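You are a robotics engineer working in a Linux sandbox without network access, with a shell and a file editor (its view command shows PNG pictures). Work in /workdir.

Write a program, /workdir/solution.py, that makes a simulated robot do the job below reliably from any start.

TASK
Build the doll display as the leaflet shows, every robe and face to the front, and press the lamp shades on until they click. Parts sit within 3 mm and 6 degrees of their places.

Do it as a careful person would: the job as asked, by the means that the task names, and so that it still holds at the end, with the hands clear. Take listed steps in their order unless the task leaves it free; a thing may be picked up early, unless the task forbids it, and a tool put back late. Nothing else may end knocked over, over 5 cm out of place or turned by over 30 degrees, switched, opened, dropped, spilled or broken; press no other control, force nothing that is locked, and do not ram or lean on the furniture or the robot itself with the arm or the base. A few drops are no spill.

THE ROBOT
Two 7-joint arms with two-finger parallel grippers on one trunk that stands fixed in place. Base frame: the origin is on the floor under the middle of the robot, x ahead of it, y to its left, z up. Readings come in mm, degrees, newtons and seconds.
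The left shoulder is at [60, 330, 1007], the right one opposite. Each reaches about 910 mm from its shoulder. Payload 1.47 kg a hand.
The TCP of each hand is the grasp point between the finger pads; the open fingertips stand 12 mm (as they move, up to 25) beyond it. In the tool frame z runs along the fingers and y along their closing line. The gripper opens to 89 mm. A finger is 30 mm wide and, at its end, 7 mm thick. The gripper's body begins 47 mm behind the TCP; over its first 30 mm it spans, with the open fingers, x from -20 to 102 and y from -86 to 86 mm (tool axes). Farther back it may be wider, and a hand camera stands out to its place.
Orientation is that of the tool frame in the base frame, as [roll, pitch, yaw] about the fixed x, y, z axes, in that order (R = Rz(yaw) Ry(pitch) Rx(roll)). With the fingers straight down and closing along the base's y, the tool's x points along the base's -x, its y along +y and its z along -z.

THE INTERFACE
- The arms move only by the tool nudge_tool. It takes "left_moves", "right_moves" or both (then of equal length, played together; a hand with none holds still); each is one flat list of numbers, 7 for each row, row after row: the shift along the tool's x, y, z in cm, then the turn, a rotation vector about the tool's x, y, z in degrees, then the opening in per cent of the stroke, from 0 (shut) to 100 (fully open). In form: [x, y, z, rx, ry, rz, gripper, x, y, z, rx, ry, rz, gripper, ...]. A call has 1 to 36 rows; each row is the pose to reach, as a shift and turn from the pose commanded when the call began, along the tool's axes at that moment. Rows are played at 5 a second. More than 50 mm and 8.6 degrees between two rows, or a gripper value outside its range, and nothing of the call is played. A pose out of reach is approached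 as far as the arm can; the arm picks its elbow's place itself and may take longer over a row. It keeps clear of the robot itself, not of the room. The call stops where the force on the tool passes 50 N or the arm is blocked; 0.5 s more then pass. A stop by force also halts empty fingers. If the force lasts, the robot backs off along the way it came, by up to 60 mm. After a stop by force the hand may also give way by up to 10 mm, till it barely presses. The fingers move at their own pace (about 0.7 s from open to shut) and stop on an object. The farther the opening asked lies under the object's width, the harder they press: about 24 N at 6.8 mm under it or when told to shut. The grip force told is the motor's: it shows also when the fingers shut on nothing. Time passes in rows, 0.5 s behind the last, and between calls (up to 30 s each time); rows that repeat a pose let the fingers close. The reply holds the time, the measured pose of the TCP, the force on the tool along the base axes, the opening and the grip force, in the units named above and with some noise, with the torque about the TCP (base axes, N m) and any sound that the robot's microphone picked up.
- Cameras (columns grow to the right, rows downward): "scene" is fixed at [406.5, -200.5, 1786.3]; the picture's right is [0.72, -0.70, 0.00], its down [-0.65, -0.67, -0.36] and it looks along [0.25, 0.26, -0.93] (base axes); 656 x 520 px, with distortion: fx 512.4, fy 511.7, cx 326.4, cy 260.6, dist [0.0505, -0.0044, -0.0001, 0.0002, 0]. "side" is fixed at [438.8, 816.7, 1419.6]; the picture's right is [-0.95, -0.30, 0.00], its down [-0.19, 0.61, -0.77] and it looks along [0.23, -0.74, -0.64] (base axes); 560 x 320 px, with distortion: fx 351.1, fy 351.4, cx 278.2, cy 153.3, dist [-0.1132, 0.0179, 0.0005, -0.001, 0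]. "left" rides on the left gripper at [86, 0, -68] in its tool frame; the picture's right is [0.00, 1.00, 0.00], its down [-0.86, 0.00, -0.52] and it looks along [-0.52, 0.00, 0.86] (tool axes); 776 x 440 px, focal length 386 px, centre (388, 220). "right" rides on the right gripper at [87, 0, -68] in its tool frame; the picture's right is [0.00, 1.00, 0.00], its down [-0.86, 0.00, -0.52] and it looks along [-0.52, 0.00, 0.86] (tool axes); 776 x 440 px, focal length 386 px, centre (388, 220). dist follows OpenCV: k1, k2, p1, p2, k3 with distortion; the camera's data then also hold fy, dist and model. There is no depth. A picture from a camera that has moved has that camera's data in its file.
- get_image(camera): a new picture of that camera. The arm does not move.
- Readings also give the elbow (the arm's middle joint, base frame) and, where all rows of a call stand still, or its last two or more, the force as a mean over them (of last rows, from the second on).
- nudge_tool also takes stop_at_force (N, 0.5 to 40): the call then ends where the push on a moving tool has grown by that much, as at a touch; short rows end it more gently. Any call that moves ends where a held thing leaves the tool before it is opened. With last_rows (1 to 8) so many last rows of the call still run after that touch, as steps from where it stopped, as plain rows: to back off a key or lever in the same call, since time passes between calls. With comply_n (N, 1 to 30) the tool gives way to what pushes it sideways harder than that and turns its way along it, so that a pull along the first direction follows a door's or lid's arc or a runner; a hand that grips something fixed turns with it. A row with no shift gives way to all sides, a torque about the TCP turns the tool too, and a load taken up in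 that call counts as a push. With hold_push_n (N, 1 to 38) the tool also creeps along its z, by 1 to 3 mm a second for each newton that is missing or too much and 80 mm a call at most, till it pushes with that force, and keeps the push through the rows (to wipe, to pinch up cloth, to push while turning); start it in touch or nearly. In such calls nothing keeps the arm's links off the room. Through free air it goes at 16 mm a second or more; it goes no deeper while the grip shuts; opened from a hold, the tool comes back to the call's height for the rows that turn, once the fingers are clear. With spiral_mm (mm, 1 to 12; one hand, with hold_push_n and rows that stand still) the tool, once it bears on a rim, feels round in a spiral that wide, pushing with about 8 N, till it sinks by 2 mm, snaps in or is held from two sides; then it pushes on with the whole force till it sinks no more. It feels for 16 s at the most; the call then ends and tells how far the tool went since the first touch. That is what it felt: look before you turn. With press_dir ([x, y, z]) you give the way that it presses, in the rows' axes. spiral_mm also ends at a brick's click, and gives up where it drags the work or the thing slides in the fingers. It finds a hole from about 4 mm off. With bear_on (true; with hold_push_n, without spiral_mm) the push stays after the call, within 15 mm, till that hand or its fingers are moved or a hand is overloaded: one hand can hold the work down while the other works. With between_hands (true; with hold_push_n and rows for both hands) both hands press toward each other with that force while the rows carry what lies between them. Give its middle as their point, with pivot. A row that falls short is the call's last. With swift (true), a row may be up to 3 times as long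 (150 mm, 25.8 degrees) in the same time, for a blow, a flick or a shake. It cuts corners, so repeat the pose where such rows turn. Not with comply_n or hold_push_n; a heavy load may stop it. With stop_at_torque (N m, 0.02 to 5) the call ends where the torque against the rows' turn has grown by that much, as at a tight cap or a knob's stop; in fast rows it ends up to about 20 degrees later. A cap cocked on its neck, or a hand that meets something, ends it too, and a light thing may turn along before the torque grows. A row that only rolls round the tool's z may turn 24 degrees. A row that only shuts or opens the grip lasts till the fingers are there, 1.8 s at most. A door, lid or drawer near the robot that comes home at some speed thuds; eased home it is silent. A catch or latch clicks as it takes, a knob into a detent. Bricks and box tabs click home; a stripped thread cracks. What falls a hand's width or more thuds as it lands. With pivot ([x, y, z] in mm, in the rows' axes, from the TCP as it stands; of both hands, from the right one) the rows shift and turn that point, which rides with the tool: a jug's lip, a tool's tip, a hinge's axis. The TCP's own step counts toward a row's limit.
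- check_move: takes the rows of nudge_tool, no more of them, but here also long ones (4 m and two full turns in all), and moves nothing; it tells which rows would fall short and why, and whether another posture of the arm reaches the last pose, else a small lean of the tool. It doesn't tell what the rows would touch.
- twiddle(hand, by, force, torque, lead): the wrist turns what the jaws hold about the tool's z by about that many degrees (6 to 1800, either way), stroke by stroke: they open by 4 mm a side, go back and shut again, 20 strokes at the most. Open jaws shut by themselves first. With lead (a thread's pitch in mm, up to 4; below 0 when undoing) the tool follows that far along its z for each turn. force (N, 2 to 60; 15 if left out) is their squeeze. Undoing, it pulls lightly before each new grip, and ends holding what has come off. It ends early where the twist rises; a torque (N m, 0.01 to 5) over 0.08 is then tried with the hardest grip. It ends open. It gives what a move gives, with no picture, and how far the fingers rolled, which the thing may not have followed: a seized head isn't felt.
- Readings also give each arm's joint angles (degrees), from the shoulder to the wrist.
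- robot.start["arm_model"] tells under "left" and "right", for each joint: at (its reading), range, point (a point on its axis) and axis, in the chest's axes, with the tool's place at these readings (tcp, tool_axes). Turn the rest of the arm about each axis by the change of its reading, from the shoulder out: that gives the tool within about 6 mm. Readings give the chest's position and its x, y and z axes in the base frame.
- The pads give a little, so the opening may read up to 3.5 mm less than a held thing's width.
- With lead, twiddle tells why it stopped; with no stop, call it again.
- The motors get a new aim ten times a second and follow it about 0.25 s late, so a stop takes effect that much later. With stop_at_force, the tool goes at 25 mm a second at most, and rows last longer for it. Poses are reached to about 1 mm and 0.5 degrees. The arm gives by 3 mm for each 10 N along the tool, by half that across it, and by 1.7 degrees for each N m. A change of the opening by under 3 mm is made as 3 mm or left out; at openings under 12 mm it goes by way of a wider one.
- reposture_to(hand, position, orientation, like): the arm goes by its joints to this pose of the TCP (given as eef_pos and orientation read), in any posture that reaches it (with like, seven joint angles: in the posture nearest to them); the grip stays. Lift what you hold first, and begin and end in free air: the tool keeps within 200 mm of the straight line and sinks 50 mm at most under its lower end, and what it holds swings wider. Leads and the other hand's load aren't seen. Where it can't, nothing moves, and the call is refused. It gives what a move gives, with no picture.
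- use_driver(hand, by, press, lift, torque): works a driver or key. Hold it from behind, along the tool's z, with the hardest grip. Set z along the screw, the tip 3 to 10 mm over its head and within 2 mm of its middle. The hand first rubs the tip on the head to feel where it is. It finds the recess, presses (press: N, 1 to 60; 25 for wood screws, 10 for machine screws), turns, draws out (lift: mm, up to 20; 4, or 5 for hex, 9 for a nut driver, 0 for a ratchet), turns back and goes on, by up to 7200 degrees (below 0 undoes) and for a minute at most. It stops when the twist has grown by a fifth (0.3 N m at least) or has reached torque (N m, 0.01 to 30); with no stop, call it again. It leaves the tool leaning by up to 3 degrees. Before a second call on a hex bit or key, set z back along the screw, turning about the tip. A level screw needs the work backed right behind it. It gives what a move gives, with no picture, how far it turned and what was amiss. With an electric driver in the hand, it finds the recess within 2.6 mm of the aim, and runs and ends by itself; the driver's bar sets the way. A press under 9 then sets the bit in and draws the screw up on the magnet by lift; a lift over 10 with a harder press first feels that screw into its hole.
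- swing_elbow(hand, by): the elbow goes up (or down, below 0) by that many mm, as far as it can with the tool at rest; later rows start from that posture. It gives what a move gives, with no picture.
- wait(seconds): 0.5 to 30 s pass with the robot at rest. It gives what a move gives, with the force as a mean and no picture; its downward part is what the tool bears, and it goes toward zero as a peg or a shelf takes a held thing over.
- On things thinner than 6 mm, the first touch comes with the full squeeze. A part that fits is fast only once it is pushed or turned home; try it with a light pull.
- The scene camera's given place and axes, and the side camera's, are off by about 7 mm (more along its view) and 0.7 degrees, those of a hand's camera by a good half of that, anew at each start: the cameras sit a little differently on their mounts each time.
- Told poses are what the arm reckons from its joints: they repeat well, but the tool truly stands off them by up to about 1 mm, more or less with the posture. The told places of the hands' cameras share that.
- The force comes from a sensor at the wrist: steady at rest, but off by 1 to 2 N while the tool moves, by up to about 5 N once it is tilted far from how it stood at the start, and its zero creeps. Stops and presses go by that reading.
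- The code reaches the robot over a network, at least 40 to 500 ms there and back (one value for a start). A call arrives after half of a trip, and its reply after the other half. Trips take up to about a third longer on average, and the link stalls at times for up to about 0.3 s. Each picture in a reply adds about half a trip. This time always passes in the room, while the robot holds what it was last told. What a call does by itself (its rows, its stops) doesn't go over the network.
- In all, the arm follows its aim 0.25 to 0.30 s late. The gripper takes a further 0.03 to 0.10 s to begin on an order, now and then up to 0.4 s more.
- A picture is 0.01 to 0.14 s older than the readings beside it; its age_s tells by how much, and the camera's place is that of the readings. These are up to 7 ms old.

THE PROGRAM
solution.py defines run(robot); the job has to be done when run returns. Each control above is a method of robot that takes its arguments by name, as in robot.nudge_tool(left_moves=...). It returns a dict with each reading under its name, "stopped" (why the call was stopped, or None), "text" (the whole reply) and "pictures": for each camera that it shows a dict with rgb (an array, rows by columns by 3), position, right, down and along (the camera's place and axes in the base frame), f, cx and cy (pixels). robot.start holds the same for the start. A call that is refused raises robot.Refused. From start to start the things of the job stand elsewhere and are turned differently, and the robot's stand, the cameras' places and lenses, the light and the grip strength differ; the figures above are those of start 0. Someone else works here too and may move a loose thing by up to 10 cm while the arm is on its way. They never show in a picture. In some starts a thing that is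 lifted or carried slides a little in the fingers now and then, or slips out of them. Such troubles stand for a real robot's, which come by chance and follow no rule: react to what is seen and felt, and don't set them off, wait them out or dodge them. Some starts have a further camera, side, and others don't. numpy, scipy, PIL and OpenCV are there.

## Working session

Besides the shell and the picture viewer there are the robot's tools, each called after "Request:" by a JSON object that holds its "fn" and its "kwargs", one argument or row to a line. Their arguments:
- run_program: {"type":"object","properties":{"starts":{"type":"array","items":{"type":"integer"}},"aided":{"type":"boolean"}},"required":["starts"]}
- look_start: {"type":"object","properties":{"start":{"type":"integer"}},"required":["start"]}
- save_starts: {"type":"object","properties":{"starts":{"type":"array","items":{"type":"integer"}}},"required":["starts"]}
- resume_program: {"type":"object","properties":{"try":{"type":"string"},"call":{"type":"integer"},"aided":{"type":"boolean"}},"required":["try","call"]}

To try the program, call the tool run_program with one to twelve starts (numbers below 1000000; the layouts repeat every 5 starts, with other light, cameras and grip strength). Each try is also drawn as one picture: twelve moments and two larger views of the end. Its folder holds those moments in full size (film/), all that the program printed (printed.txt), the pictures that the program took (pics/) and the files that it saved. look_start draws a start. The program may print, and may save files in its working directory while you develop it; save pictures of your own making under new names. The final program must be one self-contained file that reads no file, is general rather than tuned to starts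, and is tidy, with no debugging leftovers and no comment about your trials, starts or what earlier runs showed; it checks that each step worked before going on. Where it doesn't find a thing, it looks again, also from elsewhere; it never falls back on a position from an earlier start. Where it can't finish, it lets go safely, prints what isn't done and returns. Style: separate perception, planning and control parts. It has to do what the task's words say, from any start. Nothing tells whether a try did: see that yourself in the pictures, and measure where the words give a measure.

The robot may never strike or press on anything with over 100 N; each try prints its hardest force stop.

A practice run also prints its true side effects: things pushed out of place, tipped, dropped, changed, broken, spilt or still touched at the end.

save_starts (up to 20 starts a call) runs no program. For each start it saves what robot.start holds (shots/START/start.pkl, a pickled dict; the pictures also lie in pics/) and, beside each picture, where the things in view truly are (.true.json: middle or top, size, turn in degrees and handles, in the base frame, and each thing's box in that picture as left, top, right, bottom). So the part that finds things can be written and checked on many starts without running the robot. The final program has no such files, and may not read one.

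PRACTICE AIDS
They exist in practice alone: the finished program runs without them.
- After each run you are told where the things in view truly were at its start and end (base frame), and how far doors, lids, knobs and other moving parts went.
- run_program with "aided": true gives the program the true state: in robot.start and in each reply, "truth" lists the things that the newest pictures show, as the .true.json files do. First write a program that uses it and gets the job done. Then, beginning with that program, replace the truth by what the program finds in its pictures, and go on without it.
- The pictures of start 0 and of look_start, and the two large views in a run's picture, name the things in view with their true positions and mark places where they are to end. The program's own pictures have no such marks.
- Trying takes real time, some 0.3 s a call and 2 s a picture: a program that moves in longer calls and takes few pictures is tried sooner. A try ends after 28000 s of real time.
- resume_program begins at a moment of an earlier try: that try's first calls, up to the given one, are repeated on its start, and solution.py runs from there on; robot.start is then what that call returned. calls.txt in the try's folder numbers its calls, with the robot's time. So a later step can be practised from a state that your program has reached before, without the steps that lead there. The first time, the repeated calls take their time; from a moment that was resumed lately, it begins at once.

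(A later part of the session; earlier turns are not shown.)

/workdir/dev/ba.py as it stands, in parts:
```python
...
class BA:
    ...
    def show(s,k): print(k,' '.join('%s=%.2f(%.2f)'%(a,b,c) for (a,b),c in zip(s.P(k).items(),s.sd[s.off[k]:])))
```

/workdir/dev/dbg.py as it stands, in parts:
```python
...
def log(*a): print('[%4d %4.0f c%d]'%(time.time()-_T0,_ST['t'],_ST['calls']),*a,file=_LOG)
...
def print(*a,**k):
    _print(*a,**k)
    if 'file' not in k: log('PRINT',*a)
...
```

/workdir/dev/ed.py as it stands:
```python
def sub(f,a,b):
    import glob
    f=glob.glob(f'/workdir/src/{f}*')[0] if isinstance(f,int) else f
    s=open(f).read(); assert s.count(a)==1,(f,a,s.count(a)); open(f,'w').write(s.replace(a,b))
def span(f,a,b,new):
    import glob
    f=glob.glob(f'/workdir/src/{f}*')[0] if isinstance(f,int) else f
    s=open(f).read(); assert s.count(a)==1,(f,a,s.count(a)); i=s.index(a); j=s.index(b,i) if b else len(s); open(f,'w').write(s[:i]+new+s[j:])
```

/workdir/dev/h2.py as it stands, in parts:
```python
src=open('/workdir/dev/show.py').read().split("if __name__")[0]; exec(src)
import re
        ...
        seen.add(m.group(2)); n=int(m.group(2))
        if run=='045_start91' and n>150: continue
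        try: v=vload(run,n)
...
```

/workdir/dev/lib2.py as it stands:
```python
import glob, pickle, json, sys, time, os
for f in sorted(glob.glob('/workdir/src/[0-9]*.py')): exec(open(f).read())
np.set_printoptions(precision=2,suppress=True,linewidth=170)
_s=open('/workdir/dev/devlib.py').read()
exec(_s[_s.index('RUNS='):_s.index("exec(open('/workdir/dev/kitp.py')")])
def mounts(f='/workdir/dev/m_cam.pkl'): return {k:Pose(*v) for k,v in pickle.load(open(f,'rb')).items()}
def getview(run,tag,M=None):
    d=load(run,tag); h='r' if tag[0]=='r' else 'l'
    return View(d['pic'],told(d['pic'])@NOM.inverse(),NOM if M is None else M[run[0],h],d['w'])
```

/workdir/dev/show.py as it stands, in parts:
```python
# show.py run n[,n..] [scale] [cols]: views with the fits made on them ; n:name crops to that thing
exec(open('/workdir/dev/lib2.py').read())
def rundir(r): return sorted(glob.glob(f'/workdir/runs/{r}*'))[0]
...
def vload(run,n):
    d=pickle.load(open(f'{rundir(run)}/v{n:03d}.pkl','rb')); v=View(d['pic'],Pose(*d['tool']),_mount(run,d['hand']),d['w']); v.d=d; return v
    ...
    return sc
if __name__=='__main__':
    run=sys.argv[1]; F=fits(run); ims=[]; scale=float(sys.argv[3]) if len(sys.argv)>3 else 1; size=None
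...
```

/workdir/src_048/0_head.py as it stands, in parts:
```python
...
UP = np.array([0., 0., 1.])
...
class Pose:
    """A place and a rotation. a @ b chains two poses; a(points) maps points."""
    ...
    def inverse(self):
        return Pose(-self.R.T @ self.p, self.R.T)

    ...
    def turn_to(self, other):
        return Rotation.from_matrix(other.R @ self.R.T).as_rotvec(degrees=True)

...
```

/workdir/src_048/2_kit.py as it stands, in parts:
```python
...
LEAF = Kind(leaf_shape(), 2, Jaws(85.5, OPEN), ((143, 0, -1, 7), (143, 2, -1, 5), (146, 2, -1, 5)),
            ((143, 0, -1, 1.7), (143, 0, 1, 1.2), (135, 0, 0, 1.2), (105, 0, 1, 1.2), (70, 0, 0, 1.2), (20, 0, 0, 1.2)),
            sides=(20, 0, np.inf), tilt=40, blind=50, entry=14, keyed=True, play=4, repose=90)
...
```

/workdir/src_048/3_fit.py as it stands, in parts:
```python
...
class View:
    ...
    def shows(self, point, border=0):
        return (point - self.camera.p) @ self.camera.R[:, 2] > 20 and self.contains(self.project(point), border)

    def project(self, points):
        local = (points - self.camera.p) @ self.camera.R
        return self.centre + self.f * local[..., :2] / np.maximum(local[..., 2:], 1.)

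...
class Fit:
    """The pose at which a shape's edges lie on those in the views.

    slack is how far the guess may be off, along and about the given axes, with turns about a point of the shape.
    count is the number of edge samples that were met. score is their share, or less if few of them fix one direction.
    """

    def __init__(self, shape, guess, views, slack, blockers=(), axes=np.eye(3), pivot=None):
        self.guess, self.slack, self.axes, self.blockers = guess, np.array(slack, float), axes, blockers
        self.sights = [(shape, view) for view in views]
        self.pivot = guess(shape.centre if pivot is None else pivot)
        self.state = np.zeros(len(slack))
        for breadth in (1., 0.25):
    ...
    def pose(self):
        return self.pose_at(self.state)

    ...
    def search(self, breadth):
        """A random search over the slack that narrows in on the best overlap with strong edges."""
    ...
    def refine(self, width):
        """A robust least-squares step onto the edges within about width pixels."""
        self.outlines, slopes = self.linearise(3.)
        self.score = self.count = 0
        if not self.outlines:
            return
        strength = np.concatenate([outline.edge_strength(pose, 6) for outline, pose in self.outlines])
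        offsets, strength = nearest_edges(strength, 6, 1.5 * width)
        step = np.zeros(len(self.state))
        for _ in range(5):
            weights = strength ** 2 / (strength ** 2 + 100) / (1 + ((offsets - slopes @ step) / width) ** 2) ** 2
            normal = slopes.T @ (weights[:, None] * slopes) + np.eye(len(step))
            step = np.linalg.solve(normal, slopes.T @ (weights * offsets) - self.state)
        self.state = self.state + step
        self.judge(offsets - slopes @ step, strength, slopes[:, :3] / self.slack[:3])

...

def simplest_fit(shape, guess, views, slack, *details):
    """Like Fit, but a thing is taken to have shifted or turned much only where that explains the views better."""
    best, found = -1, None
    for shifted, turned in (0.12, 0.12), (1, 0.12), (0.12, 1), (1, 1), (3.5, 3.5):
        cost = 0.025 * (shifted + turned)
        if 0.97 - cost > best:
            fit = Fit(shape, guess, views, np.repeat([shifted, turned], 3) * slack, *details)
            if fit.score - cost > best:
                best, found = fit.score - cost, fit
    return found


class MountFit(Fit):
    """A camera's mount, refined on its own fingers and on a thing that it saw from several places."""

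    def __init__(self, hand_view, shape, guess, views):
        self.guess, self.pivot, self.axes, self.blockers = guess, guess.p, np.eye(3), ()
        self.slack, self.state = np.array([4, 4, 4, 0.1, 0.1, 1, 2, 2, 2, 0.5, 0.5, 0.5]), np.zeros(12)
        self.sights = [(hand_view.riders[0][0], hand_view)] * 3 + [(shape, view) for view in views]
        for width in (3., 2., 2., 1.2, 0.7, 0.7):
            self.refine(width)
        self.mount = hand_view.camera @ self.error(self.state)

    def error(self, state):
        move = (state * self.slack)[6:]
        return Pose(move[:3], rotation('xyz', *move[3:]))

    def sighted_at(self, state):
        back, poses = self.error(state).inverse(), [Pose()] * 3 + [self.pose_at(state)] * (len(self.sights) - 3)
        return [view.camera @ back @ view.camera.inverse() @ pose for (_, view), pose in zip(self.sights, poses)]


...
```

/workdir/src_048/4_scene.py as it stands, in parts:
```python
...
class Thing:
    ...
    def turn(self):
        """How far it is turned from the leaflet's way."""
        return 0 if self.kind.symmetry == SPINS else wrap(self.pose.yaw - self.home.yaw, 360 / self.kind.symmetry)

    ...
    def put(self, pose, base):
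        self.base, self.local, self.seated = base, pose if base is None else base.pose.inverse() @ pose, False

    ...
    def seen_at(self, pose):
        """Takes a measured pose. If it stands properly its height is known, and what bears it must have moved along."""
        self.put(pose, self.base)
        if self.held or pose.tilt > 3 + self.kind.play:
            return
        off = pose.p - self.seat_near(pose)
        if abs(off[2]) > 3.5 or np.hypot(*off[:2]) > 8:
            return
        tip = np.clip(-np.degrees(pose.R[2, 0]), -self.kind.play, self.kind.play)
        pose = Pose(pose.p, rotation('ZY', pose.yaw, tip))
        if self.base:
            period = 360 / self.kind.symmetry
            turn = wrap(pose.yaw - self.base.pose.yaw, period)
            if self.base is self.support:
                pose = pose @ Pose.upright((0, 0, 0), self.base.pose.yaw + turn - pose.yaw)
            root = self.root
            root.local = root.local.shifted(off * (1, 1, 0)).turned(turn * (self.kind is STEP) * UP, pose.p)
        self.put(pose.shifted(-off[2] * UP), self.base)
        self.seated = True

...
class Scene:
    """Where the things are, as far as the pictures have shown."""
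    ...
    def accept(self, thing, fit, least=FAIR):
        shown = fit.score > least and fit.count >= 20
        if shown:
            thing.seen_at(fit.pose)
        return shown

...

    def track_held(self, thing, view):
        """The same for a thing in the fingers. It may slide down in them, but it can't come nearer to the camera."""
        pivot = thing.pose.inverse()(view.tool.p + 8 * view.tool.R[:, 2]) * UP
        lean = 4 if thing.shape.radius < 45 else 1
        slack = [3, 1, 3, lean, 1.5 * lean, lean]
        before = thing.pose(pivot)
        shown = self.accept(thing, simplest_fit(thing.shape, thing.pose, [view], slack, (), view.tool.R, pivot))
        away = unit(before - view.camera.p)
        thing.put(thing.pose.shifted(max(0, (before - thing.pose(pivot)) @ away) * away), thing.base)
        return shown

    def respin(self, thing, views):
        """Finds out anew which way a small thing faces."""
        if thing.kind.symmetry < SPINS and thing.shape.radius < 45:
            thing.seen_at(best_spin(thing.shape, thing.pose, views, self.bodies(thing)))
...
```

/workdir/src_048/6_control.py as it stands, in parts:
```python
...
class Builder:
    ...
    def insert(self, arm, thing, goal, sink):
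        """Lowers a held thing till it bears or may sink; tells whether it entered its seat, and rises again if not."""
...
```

```bash
cd /workdir; cat > /tmp/t7.py <<'E'
import sys; sys.path.insert(0,'/workdir/dev')
from ed import *
span(3,"def simplest_fit(","class MountFit",'''def simplest_fit(shape, guess, views, slack, *details, doubt=0.):
    """Like Fit, but a thing is taken to have shifted or turned much only where that explains the views better.

    doubt speaks against any turn. A pose gains nothing by hiding edges that the guess shows.
    """
    best, found, expected = -1, None, 0
    for shifted, turned in (0.12, 0.12), (1, 0.12), (0.12, 1), (1, 1), (3.5, 0.12 if doubt else 3.5):
        cost = 0.025 * (shifted + turned) + doubt * (turned >= 1)
        if 0.97 - cost > best:
            fit = Fit(shape, guess, views, np.repeat([shifted, turned], 3) * slack, *details)
            expected = expected or fit.samples
            merit = fit.score * min(1, (fit.samples + 1) / (expected + 1)) - cost
            if merit > best:
                best, found = merit, fit
    return found


''')
sub(3,"        self.score = self.count = 0\n","        self.score, self.count, self.samples = 0, 0, len(slopes)\n")
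sub(3,"    count is the number of edge samples that were met. score is their share, or less if few of them fix one direction.","    count tells how many of the edge samples were met. score is their share, or less if few of them fix one direction.")
sub(4,'''        """The same for a thing in the fingers. It may slide down in them, but it can't come nearer to the camera."""
''','''        """The same for a thing in the fingers. It may slide down in them, but it can't come nearer to the camera.

        A leaf hangs plumb and is seen nearly edge on, so it takes strong signs to believe that it has turned.
        """
''')
sub(4,'''        lean = 4 if thing.shape.radius < 45 else 1
        slack = [3, 1, 3, lean, 1.5 * lean, lean]
        before = thing.pose(pivot)
        shown = self.accept(thing, simplest_fit(thing.shape, thing.pose, [view], slack, (), view.tool.R, pivot))
''','''        lean, before = 4 if thing.shape.radius < 45 else 1, thing.pose(pivot)
        sideways, doubt = (0.3, 0.15) if thing.kind is LEAF else (1, 0)
        slack = [3, sideways, 3, lean, 1.5 * lean, lean]
        fit = simplest_fit(thing.shape, thing.pose, [view], slack, (), view.tool.R, pivot, doubt=doubt)
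        shown = self.accept(thing, fit)
''')
E
python3 /tmp/t7.py; cat > dev/h3.py <<'E'
src=open('/workdir/dev/show.py').read().split("if __name__")[0]; exec(src)
import re
np.set_printoptions(precision=1,suppress=True,linewidth=170)
part=int(sys.argv[1]); pat=sys.argv[2]; N=0
for f in sorted(glob.glob('/workdir/runs/%s_*/log.txt'%sys.argv[3]))[part::2]:
    run=f.split('/')[-2]; seen=set()
    for l in open(f):
        m=re.search(r'fit (%s) held \[(\d+)\] (\w+) ([\d.]+)/(\d+) d \[(.*?)\] \[(.*?)\]'%pat,l)
        if not m or m.group(2) in seen: continue
        seen.add(m.group(2)); n=int(m.group(2))
        if run=='045_start91' and n>150: continue
        try: v=vload(run,n)
        except Exception as e: continue
        sc=Scene(); t=sc.things[m.group(1)]; p,R,b=v.d['state'][m.group(1)]; pose=Pose(p,R)
        class Hand: pose=v.tool
        t.put(pose,Hand); got=[]; acc=sc.accept
        sc.accept=lambda t,fit:(got.append(fit),acc(t,fit))[1]
        sc.track_held(t,v); fit=got[0]; d=fit.pose.p-pose.p; old=np.array(m.group(6).split(),float); N+=1
        if np.linalg.norm(d-old)>0.8: print(run,n,m.group(1),'old',m.group(4),old,'new %.2f'%fit.score,d,pose.turn_to(fit.pose))
print(N)
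E
export OMP_NUM_THREADS=1; time (python3 dev/h3.py 0 '\w+ leaf' '04[1-9]' & python3 dev/h3.py 1 '\w+ leaf' '04[1-9]'; wait); time (python3 dev/h3.py 0 'step|\w+ (?:body|head|stem|shade|tree)|\w+ bare head' '04[5-9]' & python3 dev/h3.py 1 'step|\w+ (?:body|head|stem|shade|tree)|\w+ bare head' '04[5-9]'; wait)
```

```text
043_start87 21 right leaf old 0.75 [-0.1 -0.3 -0.2] new 0.82 [-0.  -0.3 -1.4] [ 0.1  0.  -0. ]
045_start91 89 middle leaf old 0.91 [-5.6 -0.  -1.6] new 0.85 [ 0.7  0.  -0.1] [-0.  0. -0.]
045_start91 93 middle leaf old 0.90 [-0.8 -0.  -0.1] new 0.90 [ 0.1 -0.  -0. ] [-0. -0. -0.]
045_start91 97 middle leaf old 0.93 [ 0.1 -0.   0. ] new 0.94 [-0.8 -0.  -0.1] [-0.   0.3 -0. ]
045_start91 118 middle leaf old 0.83 [ 0.4  3.8 -0. ] new 0.86 [1.4 0.  1.6] [ 0.  -0.2  0.1]
045_start91 119 middle leaf old 0.94 [ 0.1 -2.1 -0. ] new 0.93 [ 0.1  0.1 -1.1] [ 0.   0.  -0.1]
045_start91 121 middle leaf old 0.95 [-0.  -0.7  0.1] new 0.92 [-1.  -0.1 -0. ] [-0.   0.1  0.1]
045_start91 149 middle leaf old 0.80 [ 6.2 -4.   8.9] new 0.87 [1.3 0.2 1.3] [ 0.1 -0.2  0.1]
045_start91 150 middle leaf old 0.77 [-0.2  1.9 11.8] new 0.86 [-2.   1.4 16.1] [0. 0. 0.]
045_start93 83 middle leaf old 0.99 [-1.5 -0.5 -0.1] new 0.89 [-0.  -0.1  0.2] [-0.2  0.   0. ]
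045_start93 86 middle leaf old 0.96 [-1.4 -0.3 -1. ] new 0.88 [ 0.   0.  -0.1] [ 0.  0. -0.]
045_start93 92 middle leaf old 0.94 [-0. -0. -0.] new 0.96 [-0.9  0.  -0. ] [-0.  0. -0.]
047_start101 73 right leaf old 0.85 [ 0.5 -2.   6.9] new 0.91 [-3.9 -1.   0. ] [-0.4  1.7 -0.1]
047_start99 95 right leaf old 0.92 [-0.2  0.6  0.8] new 0.90 [-0.1  0.   0. ] [ 0.  -0.  -0.1]
047_start99 106 left leaf old 0.91 [-0.  -0.3 -1.1] new 0.86 [ 0.  -0.1 -0.1] [-0.1 -0.  -0.1]
048_start105 90 right leaf old 0.95 [-15.2  -5.   -0.1] new 0.84 [0.1 0.1 0. ] [ 0.  -0.1  0. ]
235
041_start74 191 middle leaf old 0.95 [0.1 0.4 0.2] new 0.50 [ 0.8 -2.9 -6.6] [ 0.7 -0.  -0.1]
043_start89 29 right leaf old 0.90 [ 6.   4.2 10.6] new 0.77 [-0.  -0.   0.2] [ 0.  -0.2  0.1]
043_start89 30 right leaf old 0.84 [ -9.7 -14.4   0.2] new 0.89 [ 0.8 -3.2  1.5] [-0.  -0.1 -0.1]
043_start89 31 right leaf old 0.92 [-0.4 -0.9  0.9] new 0.92 [-0.4 -0.6  2. ] [-0.   0.2  0.1]
045_start92 85 middle leaf old 0.92 [-0.3 -0.8  2.5] new 0.87 [-0.  -0.   0.3] [-0.  0.  0.]
045_start94 69 right leaf old 0.92 [ 0.  -0.5  0.1] new 0.92 [-0.   0.6  0.1] [ 0.3  0.  -0.1]
045_start94 71 right leaf old 0.93 [ 0.2  0.8 -2.3] new 0.90 [ 0.2  0.2 -3.5] [-0.   0.2 -0.1]
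045_start94 85 middle leaf old 0.97 [-5.4 -0.4 -0.6] new 0.86 [0.7 0.1 0.1] [ 0.   0.  -0.1]
045_start94 90 middle leaf old 0.91 [-0.9 -0.   0.2] new 0.89 [-0.1 -0.1 -0.1] [-0.  0. -0.]
045_start94 91 middle leaf old 0.95 [-1.3 -1.2 -0.1] new 0.90 [0.9 0.  0.1] [-0. -0. -0.]
045_start94 114 middle leaf old 0.91 [ 3.7 14.4  7.7] new 0.50 [-0.3  0.   0.2] [ 0.1 -0.   0.1]
045_start94 115 middle leaf old 0.96 [ 0.4 -8.1 -5.6] new 0.57 [-0.9 -0.1 -0.4] [-0.   0.2 -0. ]
045_start94 121 middle leaf old 0.92 [-0.  -0.5 -0.1] new 0.88 [1.4 0.1 0.1] [ 0.  -0.2 -0. ]
045_start94 122 middle leaf old 0.96 [-1.3 -0.1 -0. ] new 0.99 [ 0.1 -0.  -0.2] [-0.  0.  0.]
045_start94 123 middle leaf old 0.97 [2.7 1.  0.2] new 0.93 [ 0.2 -0.  -0. ] [-0.  -0.1 -0. ]
045_start96 71 right leaf old 0.93 [ 0.5  0.8 -4.7] new 0.63 [ 0.5  0.2 -3.7] [ 0.  -0.1 -0.3]
045_start96 72 right leaf old 0.96 [-0.7 -0.8 -4. ] new 0.96 [-0.7 -0.3 -3. ] [-0.   0.3 -0.1]
045_start96 86 middle leaf old 0.93 [-3.2  1.2 -0.7] new 0.91 [ 0.2  0.  -1.1] [-0.  -0.1  0. ]
045_start96 87 middle leaf old 0.92 [-4.9  0.4 -0.7] new 0.78 [ 1.1  0.1 -0. ] [ 0.  -0.1 -0. ]
045_start96 89 middle leaf old 0.92 [-3.9 -1.2 -1.1] new 0.86 [-0. -0. -0.] [-0.  0.  0.]
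047_start98 109 left leaf old 0.91 [-1.7  0.3 -0.4] new 0.88 [-0.9  0.  -1.9] [-0.1  0.1 -0. ]
048_start106 70 right leaf old 0.92 [-0.3 -0.9  1.4] new 0.90 [-0.3 -0.   0.2] [ 0. -0.  0.]
048_start106 84 middle leaf old 0.91 [-0.  -0.6  0.5] new 0.91 [ 0.1 -0.  -0.7] [ 0. -0. -0.]
250
045_start93 141 pink tree old 0.87 [-2.2  0.4 -0.2] new 0.86 [0.9 0.4 2.8] [ 0.2 -0.2  0.3]
047_start97 143 pink tree old 0.87 [0.3 1.6 0.2] new 0.85 [0.7 0.2 0.1] [ 0.5 -0.6  0. ]
377
045_start94 16 step old 0.82 [ 0.2 -2.2 -6.5] new 0.79 [ 0.2 -1.7 -5.9] [-0.1 -0.   0.1]
047_start95 39 crowned head old 0.85 [ 0.5 -1.2 -0.7] new 0.83 [ 0.6 -0.2 -0.6] [-0.7  0.2  0.1]
047_start95 127 green tree old 0.81 [0.4 0.3 1.3] new 0.78 [-0.1 -0.1  0. ] [-0.2  0.1 -0.1]
047_start95 134 pink tree old 0.88 [0.7 0.3 1.8] new 0.85 [1.  0.3 0.1] [ 0.3 -0.9  0.2]
047_start95 135 pink tree old 0.83 [0.8 0.2 1.9] new 0.81 [0.8 0.4 0.1] [ 0.3 -0.5  0.1]
441
real	0m16.154s
user	0m30.115s
sys	0m0.803s

real	0m28.819s
user	0m51.439s
sys	0m0.862s
```

```bash
cd /workdir; python3 - <<'P'
src=open('/workdir/dev/show.py').read().split("if __name__")[0]; exec(src)
ims=[]
for run,ns in ('047_start101',(71,72,73)),('045_start94',(84,85)):
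  for n in ns:
    v=vload(run,n); im=v.rgb.astype(np.uint8)
    nm=[k for k,(p,R,b) in v.d['state'].items() if b in('left','right')][0]; p,R,b=v.d['state'][nm]
    c=v.project(Pose(p,R)([0,0,154])).astype(int)
    crop=im[max(0,c[1]-35):c[1]+35,c[0]-200:c[0]+200]
    crop=(255*(crop/255.)**.6).astype(np.uint8)
    ims.append(cv2.resize(crop,(1600,280),interpolation=cv2.INTER_CUBIC))
cv2.imwrite('/tmp/a.png',np.vstack(ims)[...,::-1])
P
```

```text
(no output)
```

View /tmp/a.png

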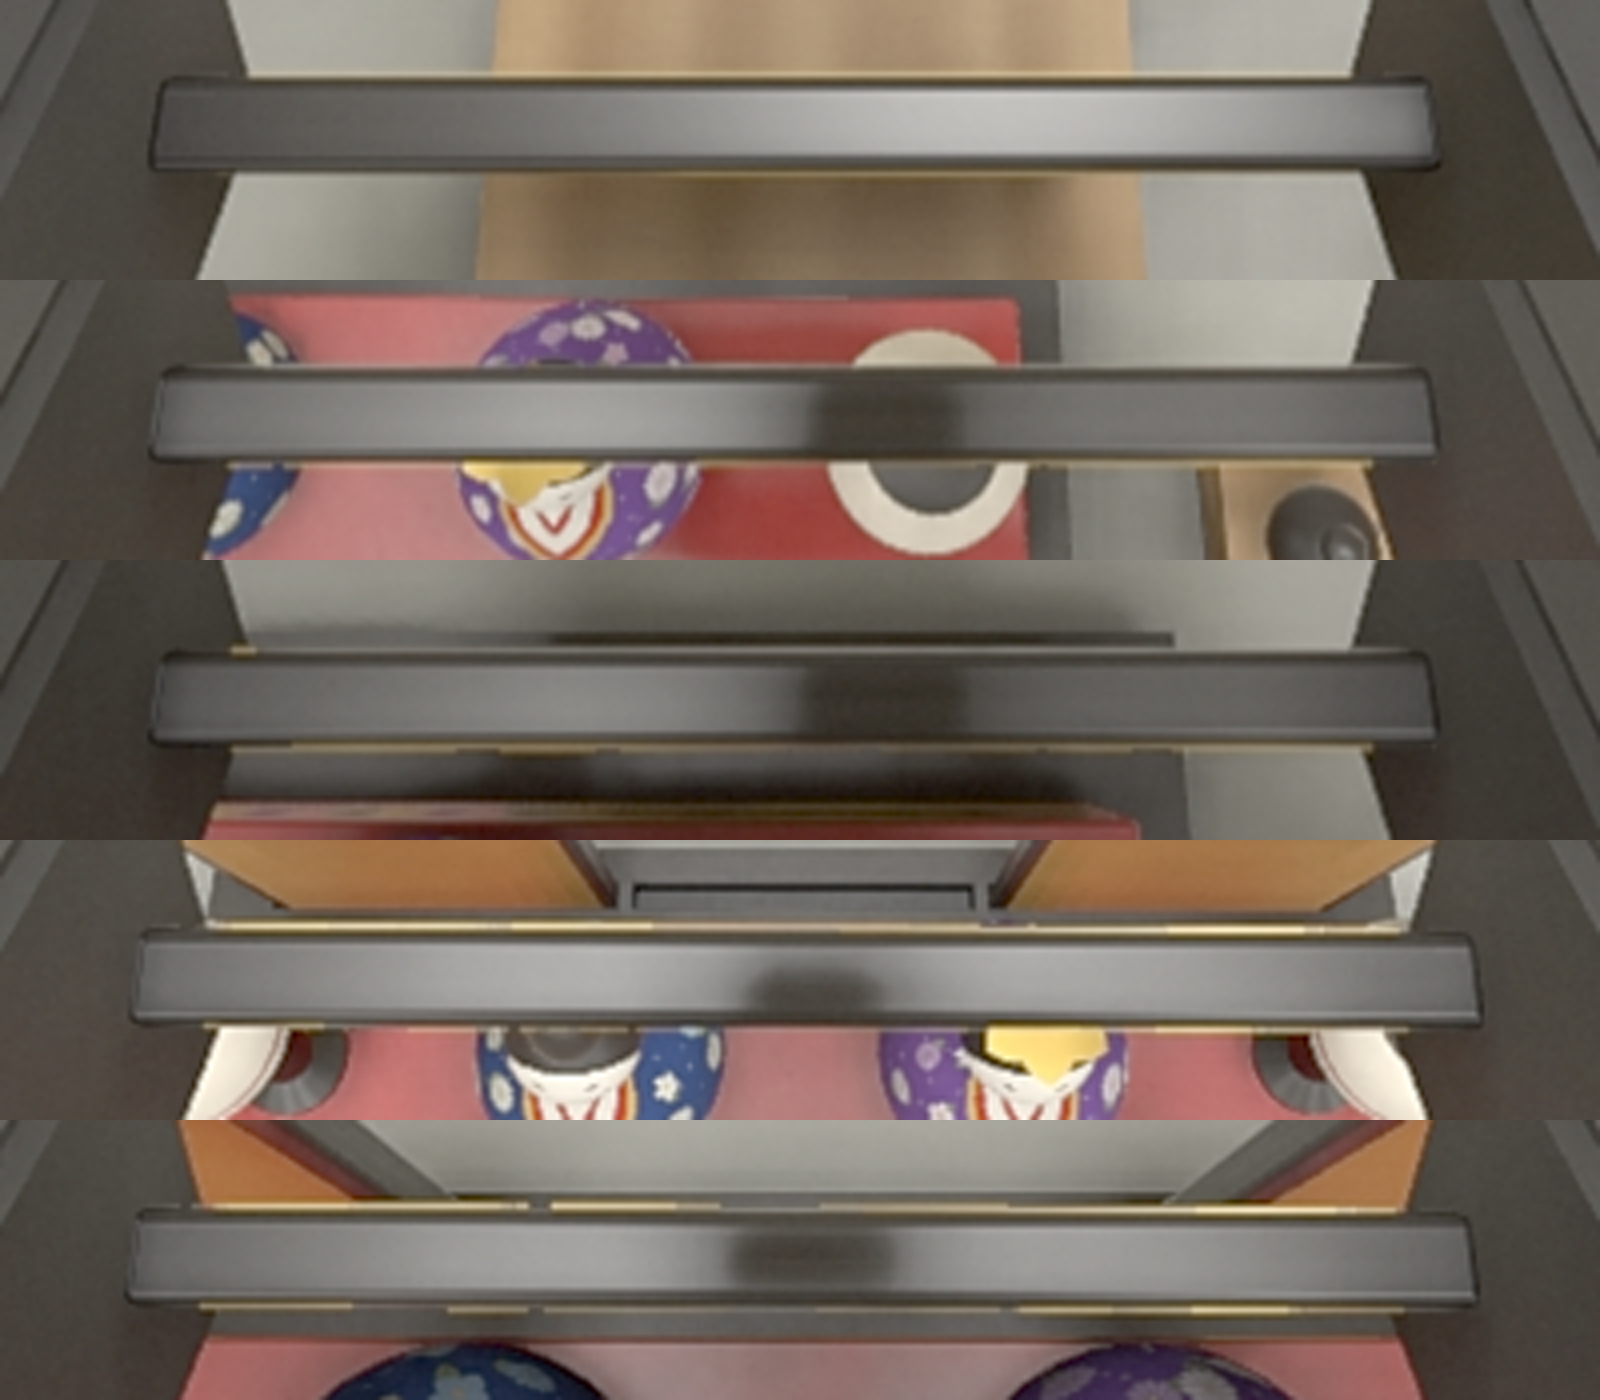

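```bash
cd /workdir; grep -B12 -A3 "held \[92\]" runs/042_start83/log.txt | cut -c19-190; echo; grep -B12 -A2 "held \[191\]" runs/041_start74/log.txt | cut -c19-190; echo;  grep -B8 -A2 "held \[153\]" runs/041_start76/log.txt | cut -c19-190
```

```text
 look 89 l [745.3 320.9 935.1] (77,31) w88.8 ag62
 fit middle leaf  [89] OK 0.93/314 d [-0.  0.  0.] [-0.   5.9 -0.1] at [744.6 316.5 745.4] [ 0.   5.9 77.4] 
 PLACED middle leaf seated True turn 79.8
==== middle leaf 2
 plan middle leaf left (77,31) (-2,39) dais [794.2  56.2 753. ] -2.4 grip [  3.8   0.  159. ] [180. -35.   0.] 
 look 90 l [747.7 331.6 935.7] (77,31) w88.8 ag60
 fit middle leaf  [90] OK 0.97/325 d [-0.   0.1 -0.1] [0.  2.1 0.1] at [744.6 316.6 745.9] [ 0.   6.1 77.4] 
 look 91 l [747.3 330.9 904.7] (77,31) w88.8 ag66
 fit middle leaf  [91] OK 0.96/437 d [ 0.1 -0.2  0. ] [ 0.   2.1 -0. ] at [744.7 316.4 746. ] [ 0.   6.1 77.4] 
  fingers 0 w86.1 [747.6 330.5 905.5] F [0.  0.1 2.8]
 lifted [-0.5  0.1 -0.3]
 look 92 l [745.4 320.3 926.8] (77,35) w86.1 ag64
 fit middle leaf held [92] OK 0.82/426 d [-0.4 -0.6 -0.1] [0.1 2.4 0. ] at [744.2 316.3 766.6] [ 0.1  2.5 77.4] 
 plan middle leaf left (77,35) (-3,41) dais [794.2  56.2 753. ] -2.4 grip [ -2.2   0.1 161.9] [179.8 -37.4  -0.1] 
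 look 93 l [ 741.5   59.4 1065.7] (-3,41) w86.1 ag88
 fit middle leaf held [93] OK 0.94/486 d [0.4 0.  0.6] [ 0.  -0.1 -0. ] at [755.2  58.7 904.9] [-0.  -4.  -2.4] 

 look 188 l [725.2 291.3 935.4] (92,-20) w88.8 ag62
 fit middle leaf  [188] OK 0.83/363 d [ 0.  0. -0.] [-0.  -6.1 -0.1] at [725.7 275.6 745.8] [ 0.  -6.1 91.4] TRUE d[0.  0.7] foot 746 yaw -89 tilt 174
 PLACED middle leaf seated True turn 86.4
==== middle leaf 3
 plan middle leaf left (-89,31) (5,40) dais [800.4  69.1 753. ] -175.0 grip [ -4.1   0.  162.4] [180. -35. 180.] 
 look 189 l [726.2 260.1 935.8] (-88,31) w88.8 ag64
 fit middle leaf  [189] OK 0.98/291 d [0.  0.2 0. ] [ 0.  -2.1  0.1] at [725.8 275.8 746. ] [-0.  -6.1 91.5] TRUE d[0.  0.4] foot 746 yaw -89 tilt 174
 look 190 l [726.6 260.4 908. ] (-88,31) w88.8 ag67
 fit middle leaf  [190] OK 0.97/366 d [-0.   0.1  0. ] [ 0.  -2.3  0. ] at [725.8 275.9 746. ] [ 0.  -6.3 91.5] TRUE d[0.  0.6] foot 746 yaw -89 tilt 174
  fingers 0 w86.0 [726.3 260.1 908.3] F [-0.2  0.8  1.8]
 lifted [ 0.   0.9 -0.7]
 look 191 l [726.3 271.5 930.8] (-88,35) w86.0 ag65
 fit middle leaf held [191] OK 0.95/414 d [0.1 0.4 0.2] [-0.  -2.6 -0. ] at [726.7 275.4 768. ] [-0.2 -2.3 91.5] TRUE d[-0.6  0.6] foot 768 yaw -88 tilt 178
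 plan middle leaf left (-88,35) (5,40) dais [800.4  69.1 753. ] -175.0 grip [  2.   -0.  164.8] [ 179.9  -37.5 -179.9] 
 look 192 l [ 748.7   64.4 1069.9] (5,41) w86.0 ag85

 look 151 l [486.4 115.5 759.8] (-9,65) w88.8 ag108
 fit middle leaf  [151] OK 1.00/606 d [-0.2 -0.   0.2] [-0.  -0.1  0. ] at [630.8  90.2 742.3] [-11.3 -89.8   1.7] TRUE d[ 0.6 -0.2] foot 740 yaw -10 tilt 90
  fingers 0 w86.0 [485.6 114.8 759.8] F [-0.7  0.   0.1]
 lifted [-0.6 -0.1 -0.2]
 look 152 l [485.4 114.8 781.4] (-10,65) w86.0 ag104
 fit middle leaf held [152] OK 0.95/557 d [ 0.6 -0.   0. ] [ 0.  -0.1  0. ] at [631.2  90.2 763.9] [-25.5 -89.9  15.9] TRUE d[ 0.2 -0.1] foot 762 yaw -10 tilt 90
 plan middle leaf left (-10,65) (94,-25) rack [705.5 305.  746. ] 94.2 grip [ 17.2  -0.1 147.9] [179.7  24.8  -0.2] 
 look 153 l [707.6 282.5 923.9] (94,-25) w86.0 ag77
 fit middle leaf held [153] OK 0.99/560 d [ 0.9 -8.1  0. ] [-0.1  3.1 -0. ] at [709.8 257.5 776. ] [-0.2  3.  94.1] TRUE d[-0.3  0.5] foot 776 yaw 94 tilt 3
 fit rack  [153] OK 0.81/212 d [ 0.2 -0.1 -0.1] [0. 0. 0.] at [705.7 304.8 739.9] [0.  0.  4.2] 
 plan middle leaf left (94,-25) (94,-22) rack [705.7 304.8 746. ] 94.2 grip [ 17.3  -0.1 149. ] [179.8  21.7  -0.1] 
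```

```bash
cd /workdir; cat > /tmp/t8.py <<'E'
import sys; sys.path.insert(0,'/workdir/dev')
from ed import *
sub(3,"(3.5, 0.12 if doubt else 3.5):","(3.5, 3.5):")
span(4,"    def track_held(","        shown = self.accept(thing, fit)",'''    def track_held(self, thing, view):
        """The same for a thing in the fingers. It may slide down in them, but it can't come nearer to the camera.

        A leaf hangs plumb, so it takes strong signs to believe that it has turned; seen edge on, it gives none.
        """
        pivot = thing.pose.inverse()(view.tool.p + 8 * view.tool.R[:, 2]) * UP
        lean, before = 4 if thing.shape.radius < 45 else 1, thing.pose(pivot)
        axes, shift, doubt = view.tool.R, [3, 1, 3], 0
        if thing.kind is LEAF:
            edge_on = abs(thing.pose.inverse()(view.camera.p)[0]) < 8
            axes, shift, doubt = thing.pose.R, [1.5, 0.6, 4.5], 1 if edge_on else 0.15
        slack = shift + [lean, 1.5 * lean, lean]
        fit = simplest_fit(thing.shape, thing.pose, [view], slack, (), axes, pivot, doubt=doubt)
''')
sub(4,"        tip = np.clip(-np.degrees(pose.R[2, 0]), -self.kind.play, self.kind.play)\n","        tip = -np.degrees(pose.R[2, 0]) if self.kind.play else 0\n")
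E
python3 /tmp/t8.py; export OMP_NUM_THREADS=1; time (python3 dev/h3.py 0 '\w+ leaf' '0[34][1-9]' & python3 dev/h3.py 1 '\w+ leaf' '0[34][1-9]'; wait) | grep -v "045_start9[14]"
```

```text
032_start39 69 right leaf old 0.94 [1.  0.  1.9] new 0.93 [ 0.2 -0.1  0.2] [ 0.1 -0.1  0. ]
036_start52 69 right leaf old 0.94 [0.6 0.3 2.3] new 0.94 [-0.1  0.2  1.9] [ 0.4 -0.   0. ]
042_start86 70 right leaf old 0.86 [-0.   0.  -1.3] new 0.85 [-0.  -0.1 -0.5] [-0.  -0.1  0. ]
043_start89 29 right leaf old 0.90 [ 6.   4.2 10.6] new 0.77 [ 0.1 -0.   0.3] [ 0.  -0.2  0.1]
043_start89 30 right leaf old 0.84 [ -9.7 -14.4   0.2] new 0.54 [ 0.6  0.  -0.1] [-0.  -0.1 -0. ]
043_start89 39 right leaf old 0.84 [ 0.  -0.   0.1] new 0.84 [-0.2  0.   1.6] [-0.   0.1  0. ]
045_start96 71 right leaf old 0.93 [ 0.5  0.8 -4.7] new 0.56 [ 0.5  0.1 -1.1] [ 0.  -0.  -0.3]
045_start96 86 middle leaf old 0.93 [-3.2  1.2 -0.7] new 0.93 [ 0.2  0.  -0.8] [ 0.  -0.1  0. ]
045_start96 87 middle leaf old 0.92 [-4.9  0.4 -0.7] new 0.84 [ 0.6  0.1 -0.3] [0.  0.1 0. ]
045_start96 89 middle leaf old 0.92 [-3.9 -1.2 -1.1] new 0.87 [-0.  -0.  -0.1] [-0.  0.  0.]
047_start98 102 right leaf old 0.87 [ 0.1 -0.1 -0.3] new 0.87 [ 0.   0.1 -1.8] [-0.   0.  -0.3]
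047_start98 109 left leaf old 0.91 [-1.7  0.3 -0.4] new 0.89 [-0.2 -0.2 -1.5] [-0.1  0.1 -0.1]
047_start98 115 middle leaf old 0.83 [-0.2  0.  -2.7] new 0.84 [ 0.   0.  -0.8] [-0.1  0.   0. ]
048_start102 70 right leaf old 0.90 [-0.2 -0.1 -0.3] new 0.89 [-0.2 -0.1 -1.5] [-0. -0. -0.]
048_start106 70 right leaf old 0.92 [-0.3 -0.9  1.4] new 0.90 [-0.3 -0.   0.4] [ 0. -0.  0.]
048_start106 71 right leaf old 0.96 [-0.1 -0.2  2.4] new 0.95 [-0.1  0.1  0.9] [ 0.  0. -0.]
048_start106 84 middle leaf old 0.91 [-0.  -0.6  0.5] new 0.90 [ 0.1 -0.  -0.7] [ 0. -0. -0.]
357
038_start59 129 right leaf old 0.92 [0.2 0.6 0.7] new 0.88 [-0.1  0.6 -0.7] [0.5 0.  0. ]
042_start83 92 middle leaf old 0.82 [-0.4 -0.6 -0.1] new 0.83 [-0.5 -0.9 -3.1] [-1.9  1.2 -0.2]
045_start93 83 middle leaf old 0.99 [-1.5 -0.5 -0.1] new 0.92 [-0.9  0.1  1.9] [-0.2  0.1 -0. ]
045_start93 89 middle leaf old 0.91 [ 0.8 -0.   0. ] new 0.87 [ 0.9 -0.5 -1.1] [-0.  0.  0.]
045_start93 92 middle leaf old 0.94 [-0. -0. -0.] new 0.96 [-0.9  0.  -0. ] [-0.  0. -0.]
047_start101 73 right leaf old 0.85 [ 0.5 -2.   6.9] new 0.61 [0.2 0.  0.2] [-0.   0.   0.2]
047_start97 71 right leaf old 0.88 [-0.   0.2 -2. ] new 0.87 [ 0. -0. -1.] [-0.  -0.1 -0. ]
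047_start99 95 right leaf old 0.92 [-0.2  0.6  0.8] new 0.90 [-0.1  0.1 -0.3] [ 0.  -0.  -0.1]
047_start99 104 left leaf old 0.86 [ 0.   0.1 -0.3] new 0.92 [ 0.2  0.  -2. ] [0.1 0.  0. ]
048_start105 89 right leaf old 0.87 [ 0.2 -0.1 -0.2] new 0.87 [ 0.1 -1.1 -0.5] [-0.4 -0.1 -0. ]
048_start105 90 right leaf old 0.95 [-15.2  -5.   -0.1] new 0.71 [ 0.1  0.1 -0.1] [ 0.  -0.1  0. ]
048_start107 113 middle leaf old 0.86 [0.  0.1 0. ] new 0.89 [-0.1  0.4  0.8] [-0.  0. -0.]
470
real	0m26.283s
user	0m43.083s
sys	0m0.837s
```

```bash
cd /workdir; cat > /tmp/t9.py <<'E'
import sys; sys.path.insert(0,'/workdir/dev')
from ed import *
span(3,"def simplest_fit(","class MountFit",'''def simplest_fit(shape, guess, views, slack, *details, doubt=0., slides=()):
    """Like Fit, but a thing is taken to have shifted or turned much only where that explains the views better.

    doubt speaks against any turn; slides are sinkings that are tried as well. No pose gains by hiding edges.
    """
    moves = [(0, 0.12, 0.12), (0, 1, 0.12)] + [(slide, 0.5, 0.12) for slide in slides]
    best, found, expected = -1, None, 0
    for slide, shifted, turned in moves + [(0, 0.12, 1), (0, 1, 1), (0, 3.5, 3.5)]:
        cost = 0.025 * (slide / 5 + shifted + turned) + doubt * (turned >= 1)
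        if 0.97 - cost > best:
            fit = Fit(shape, guess.shifted(-slide * UP), views, np.repeat([shifted, turned], 3) * slack, *details)
            expected = expected or fit.samples
            merit = fit.score * min(1, (fit.samples + 1) / (expected + 1)) - cost
            if merit > best:
                best, found = merit, fit
    return found


''')
span(4,"        lean, before = 4 if","        shown = self.accept(thing, fit)",'''        lean, before = 4 if thing.shape.radius < 45 else 1, thing.pose(pivot)
        slack, habits = [3, 1, 3, lean, 1.5 * lean, lean], {}
        if thing.kind is LEAF:
            edge_on = abs(thing.pose.inverse()(view.camera.p)[0]) < 8
            slack[1], habits = 0.5, dict(doubt=1 if edge_on else 0.15, slides=(4, 8, 12))
        fit = simplest_fit(thing.shape, thing.pose, [view], slack, (), view.tool.R, pivot, **habits)
''')
E
python3 /tmp/t9.py; export OMP_NUM_THREADS=1; sed -i 's/if np.linalg.norm(d-old)>0.8:/if np.linalg.norm(d-old)>0.8 or fit.score<.7:/' dev/h3.py; time (python3 dev/h3.py 0 '\w+ leaf' '0[34][1-9]' & python3 dev/h3.py 1 '\w+ leaf' '0[34][1-9]'; wait) 
```

```text
032_start37 81 right leaf old 0.84 [0.2 0.1 0.1] new 0.67 [0.2 0.1 0.1] [ 0.  -0.1  0. ]
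032_start39 69 right leaf old 0.94 [1.  0.  1.9] new 0.89 [ 0.1 -0.6  0.1] [-0.1 -0.   0. ]
036_start46 84 right leaf old 0.88 [ 0.1 -0.6 -0.6] new 0.87 [ 0.  -0.2 -1.5] [-0.  -0.1 -0. ]
036_start52 69 right leaf old 0.94 [0.6 0.3 2.3] new 0.94 [-0.1  0.2  1.8] [ 0.4 -0.   0. ]
038_start62 246 right leaf old 0.96 [-0.5 -0.1 -0. ] new 0.97 [-0.2 -0.  -1.3] [-0.  0.  0.]
043_start89 29 right leaf old 0.90 [ 6.   4.2 10.6] new 0.77 [-0.  -0.   0.2] [ 0.  -0.2  0.1]
043_start89 30 right leaf old 0.84 [ -9.7 -14.4   0.2] new 0.54 [ 0.6  0.  -0. ] [-0.  -0.1 -0. ]
043_start89 39 right leaf old 0.84 [ 0.  -0.   0.1] new 0.81 [-0.2 -0.1  1.1] [-0.   0.1  0. ]
045_start94 69 right leaf old 0.92 [ 0.  -0.5  0.1] new 0.92 [-0.   0.6  0.1] [ 0.3  0.  -0.1]
045_start94 85 middle leaf old 0.97 [-5.4 -0.4 -0.6] new 0.86 [0.7 0.1 0.1] [ 0.   0.  -0.1]
045_start94 90 middle leaf old 0.91 [-0.9 -0.   0.2] new 0.88 [-0.1 -0.1 -0.1] [-0.  0. -0.]
045_start94 91 middle leaf old 0.95 [-1.3 -1.2 -0.1] new 0.90 [0.9 0.  0.2] [-0. -0. -0.]
045_start94 114 middle leaf old 0.91 [ 3.7 14.4  7.7] new 0.82 [-2.5  0.2 -3.5] [0. 0. 0.]
045_start94 115 middle leaf old 0.96 [ 0.4 -8.1 -5.6] new 0.57 [-0.9 -0.1 -0.4] [-0.   0.2 -0. ]
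045_start94 121 middle leaf old 0.92 [-0.  -0.5 -0.1] new 0.88 [1.4 0.1 0.1] [ 0.  -0.2 -0. ]
045_start94 122 middle leaf old 0.96 [-1.3 -0.1 -0. ] new 0.98 [ 0.3  0.2 -2. ] [ 0. -0.  0.]
045_start94 123 middle leaf old 0.97 [2.7 1.  0.2] new 0.93 [ 0.2 -0.  -0. ] [-0.  -0.1 -0. ]
045_start96 71 right leaf old 0.93 [ 0.5  0.8 -4.7] new 0.82 [  0.4  -0.  -10.4] [ 0.  -0.1 -0.2]
045_start96 86 middle leaf old 0.93 [-3.2  1.2 -0.7] new 0.92 [ 0.2  0.  -1.1] [-0.  -0.1  0. ]
045_start96 87 middle leaf old 0.92 [-4.9  0.4 -0.7] new 0.78 [ 1.1  0.1 -0. ] [ 0.  -0.1 -0. ]
045_start96 89 middle leaf old 0.92 [-3.9 -1.2 -1.1] new 0.87 [-0.  -0.  -0.1] [-0.  0.  0.]
047_start100 70 right leaf old 0.95 [-0.4 -0.1  0.3] new 0.98 [-0.  -0.1 -0.5] [ 0.1  0.  -0. ]
047_start98 109 left leaf old 0.91 [-1.7  0.3 -0.4] new 0.89 [-0.  -0.4 -4. ] [ 0.  0. -0.]
048_start106 70 right leaf old 0.92 [-0.3 -0.9  1.4] new 0.90 [-0.3 -0.   0.2] [ 0. -0.  0.]
048_start106 84 middle leaf old 0.91 [-0.  -0.6  0.5] new 0.90 [ 0.1 -0.1 -0.6] [ 0.  -0.  -0.1]
357
032_start42 69 right leaf old 0.94 [0.1 0.8 0.2] new 0.96 [-0.   0.8 -0.8] [ 0.3 -0.   0. ]
032_start42 70 right leaf old 0.88 [-0.  -0.1 -0.3] new 0.89 [-0.1 -0.4 -2.2] [-0.  -0.1 -0. ]
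036_start43 69 right leaf old 0.83 [0.1 0.4 0.3] new 0.90 [ 0.   0.2 -1.9] [ 0. -0. -0.]
036_start51 70 right leaf old 0.92 [-0.1 -0.5 -0.3] new 0.92 [-0.1 -0.1 -1.2] [-0. -0.  0.]
042_start83 92 middle leaf old 0.82 [-0.4 -0.6 -0.1] new 0.73 [  0.1   0.6 -10. ] [-0.7  0.2  0. ]
043_start87 28 left leaf old 0.69 [-0.2  0.1  0. ] new 0.69 [-0.2  0.1 -0. ] [ 0.   0.1 -0.1]
045_start91 89 middle leaf old 0.91 [-5.6 -0.  -1.6] new 0.85 [ 0.7  0.  -0. ] [-0.  0. -0.]
045_start91 118 middle leaf old 0.83 [ 0.4  3.8 -0. ] new 0.55 [ 0.3  0.  -0.2] [ 0.1 -0.1  0.1]
045_start91 119 middle leaf old 0.94 [ 0.1 -2.1 -0. ] new 0.93 [ 0.1  0.2 -1.3] [ 0.   0.  -0.1]
045_start91 121 middle leaf old 0.95 [-0.  -0.7  0.1] new 0.92 [-1.  -0.1 -0. ] [-0.   0.1  0.1]
045_start91 149 middle leaf old 0.80 [ 6.2 -4.   8.9] new 0.83 [1.3 0.1 1.3] [ 0.  -0.2  0.1]
045_start91 150 middle leaf old 0.77 [-0.2  1.9 11.8] new 0.79 [-0.6  1.1 12.2] [-0.  -0.  -0.1]
045_start93 83 middle leaf old 0.99 [-1.5 -0.5 -0.1] new 0.89 [-0.  -0.1  0.2] [-0.2  0.   0. ]
045_start93 85 middle leaf old 0.79 [-0.1  0.  -0.1] new 0.87 [ 0.4 -0.1 -3.9] [ 0.   0.  -0.1]
045_start93 92 middle leaf old 0.94 [-0. -0. -0.] new 0.96 [-0.9  0.  -0. ] [-0.  0. -0.]
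047_start101 73 right leaf old 0.85 [ 0.5 -2.   6.9] new 0.82 [ 0.6  0.  -0.1] [-0.  0. -0.]
047_start99 95 right leaf old 0.92 [-0.2  0.6  0.8] new 0.90 [-0.1  0.   0. ] [ 0.  -0.  -0.1]
048_start105 90 right leaf old 0.95 [-15.2  -5.   -0.1] new 0.84 [0.1 0.1 0. ] [ 0.  -0.1  0. ]
470
real	0m44.937s
user	1m16.574s
sys	0m0.547s
```

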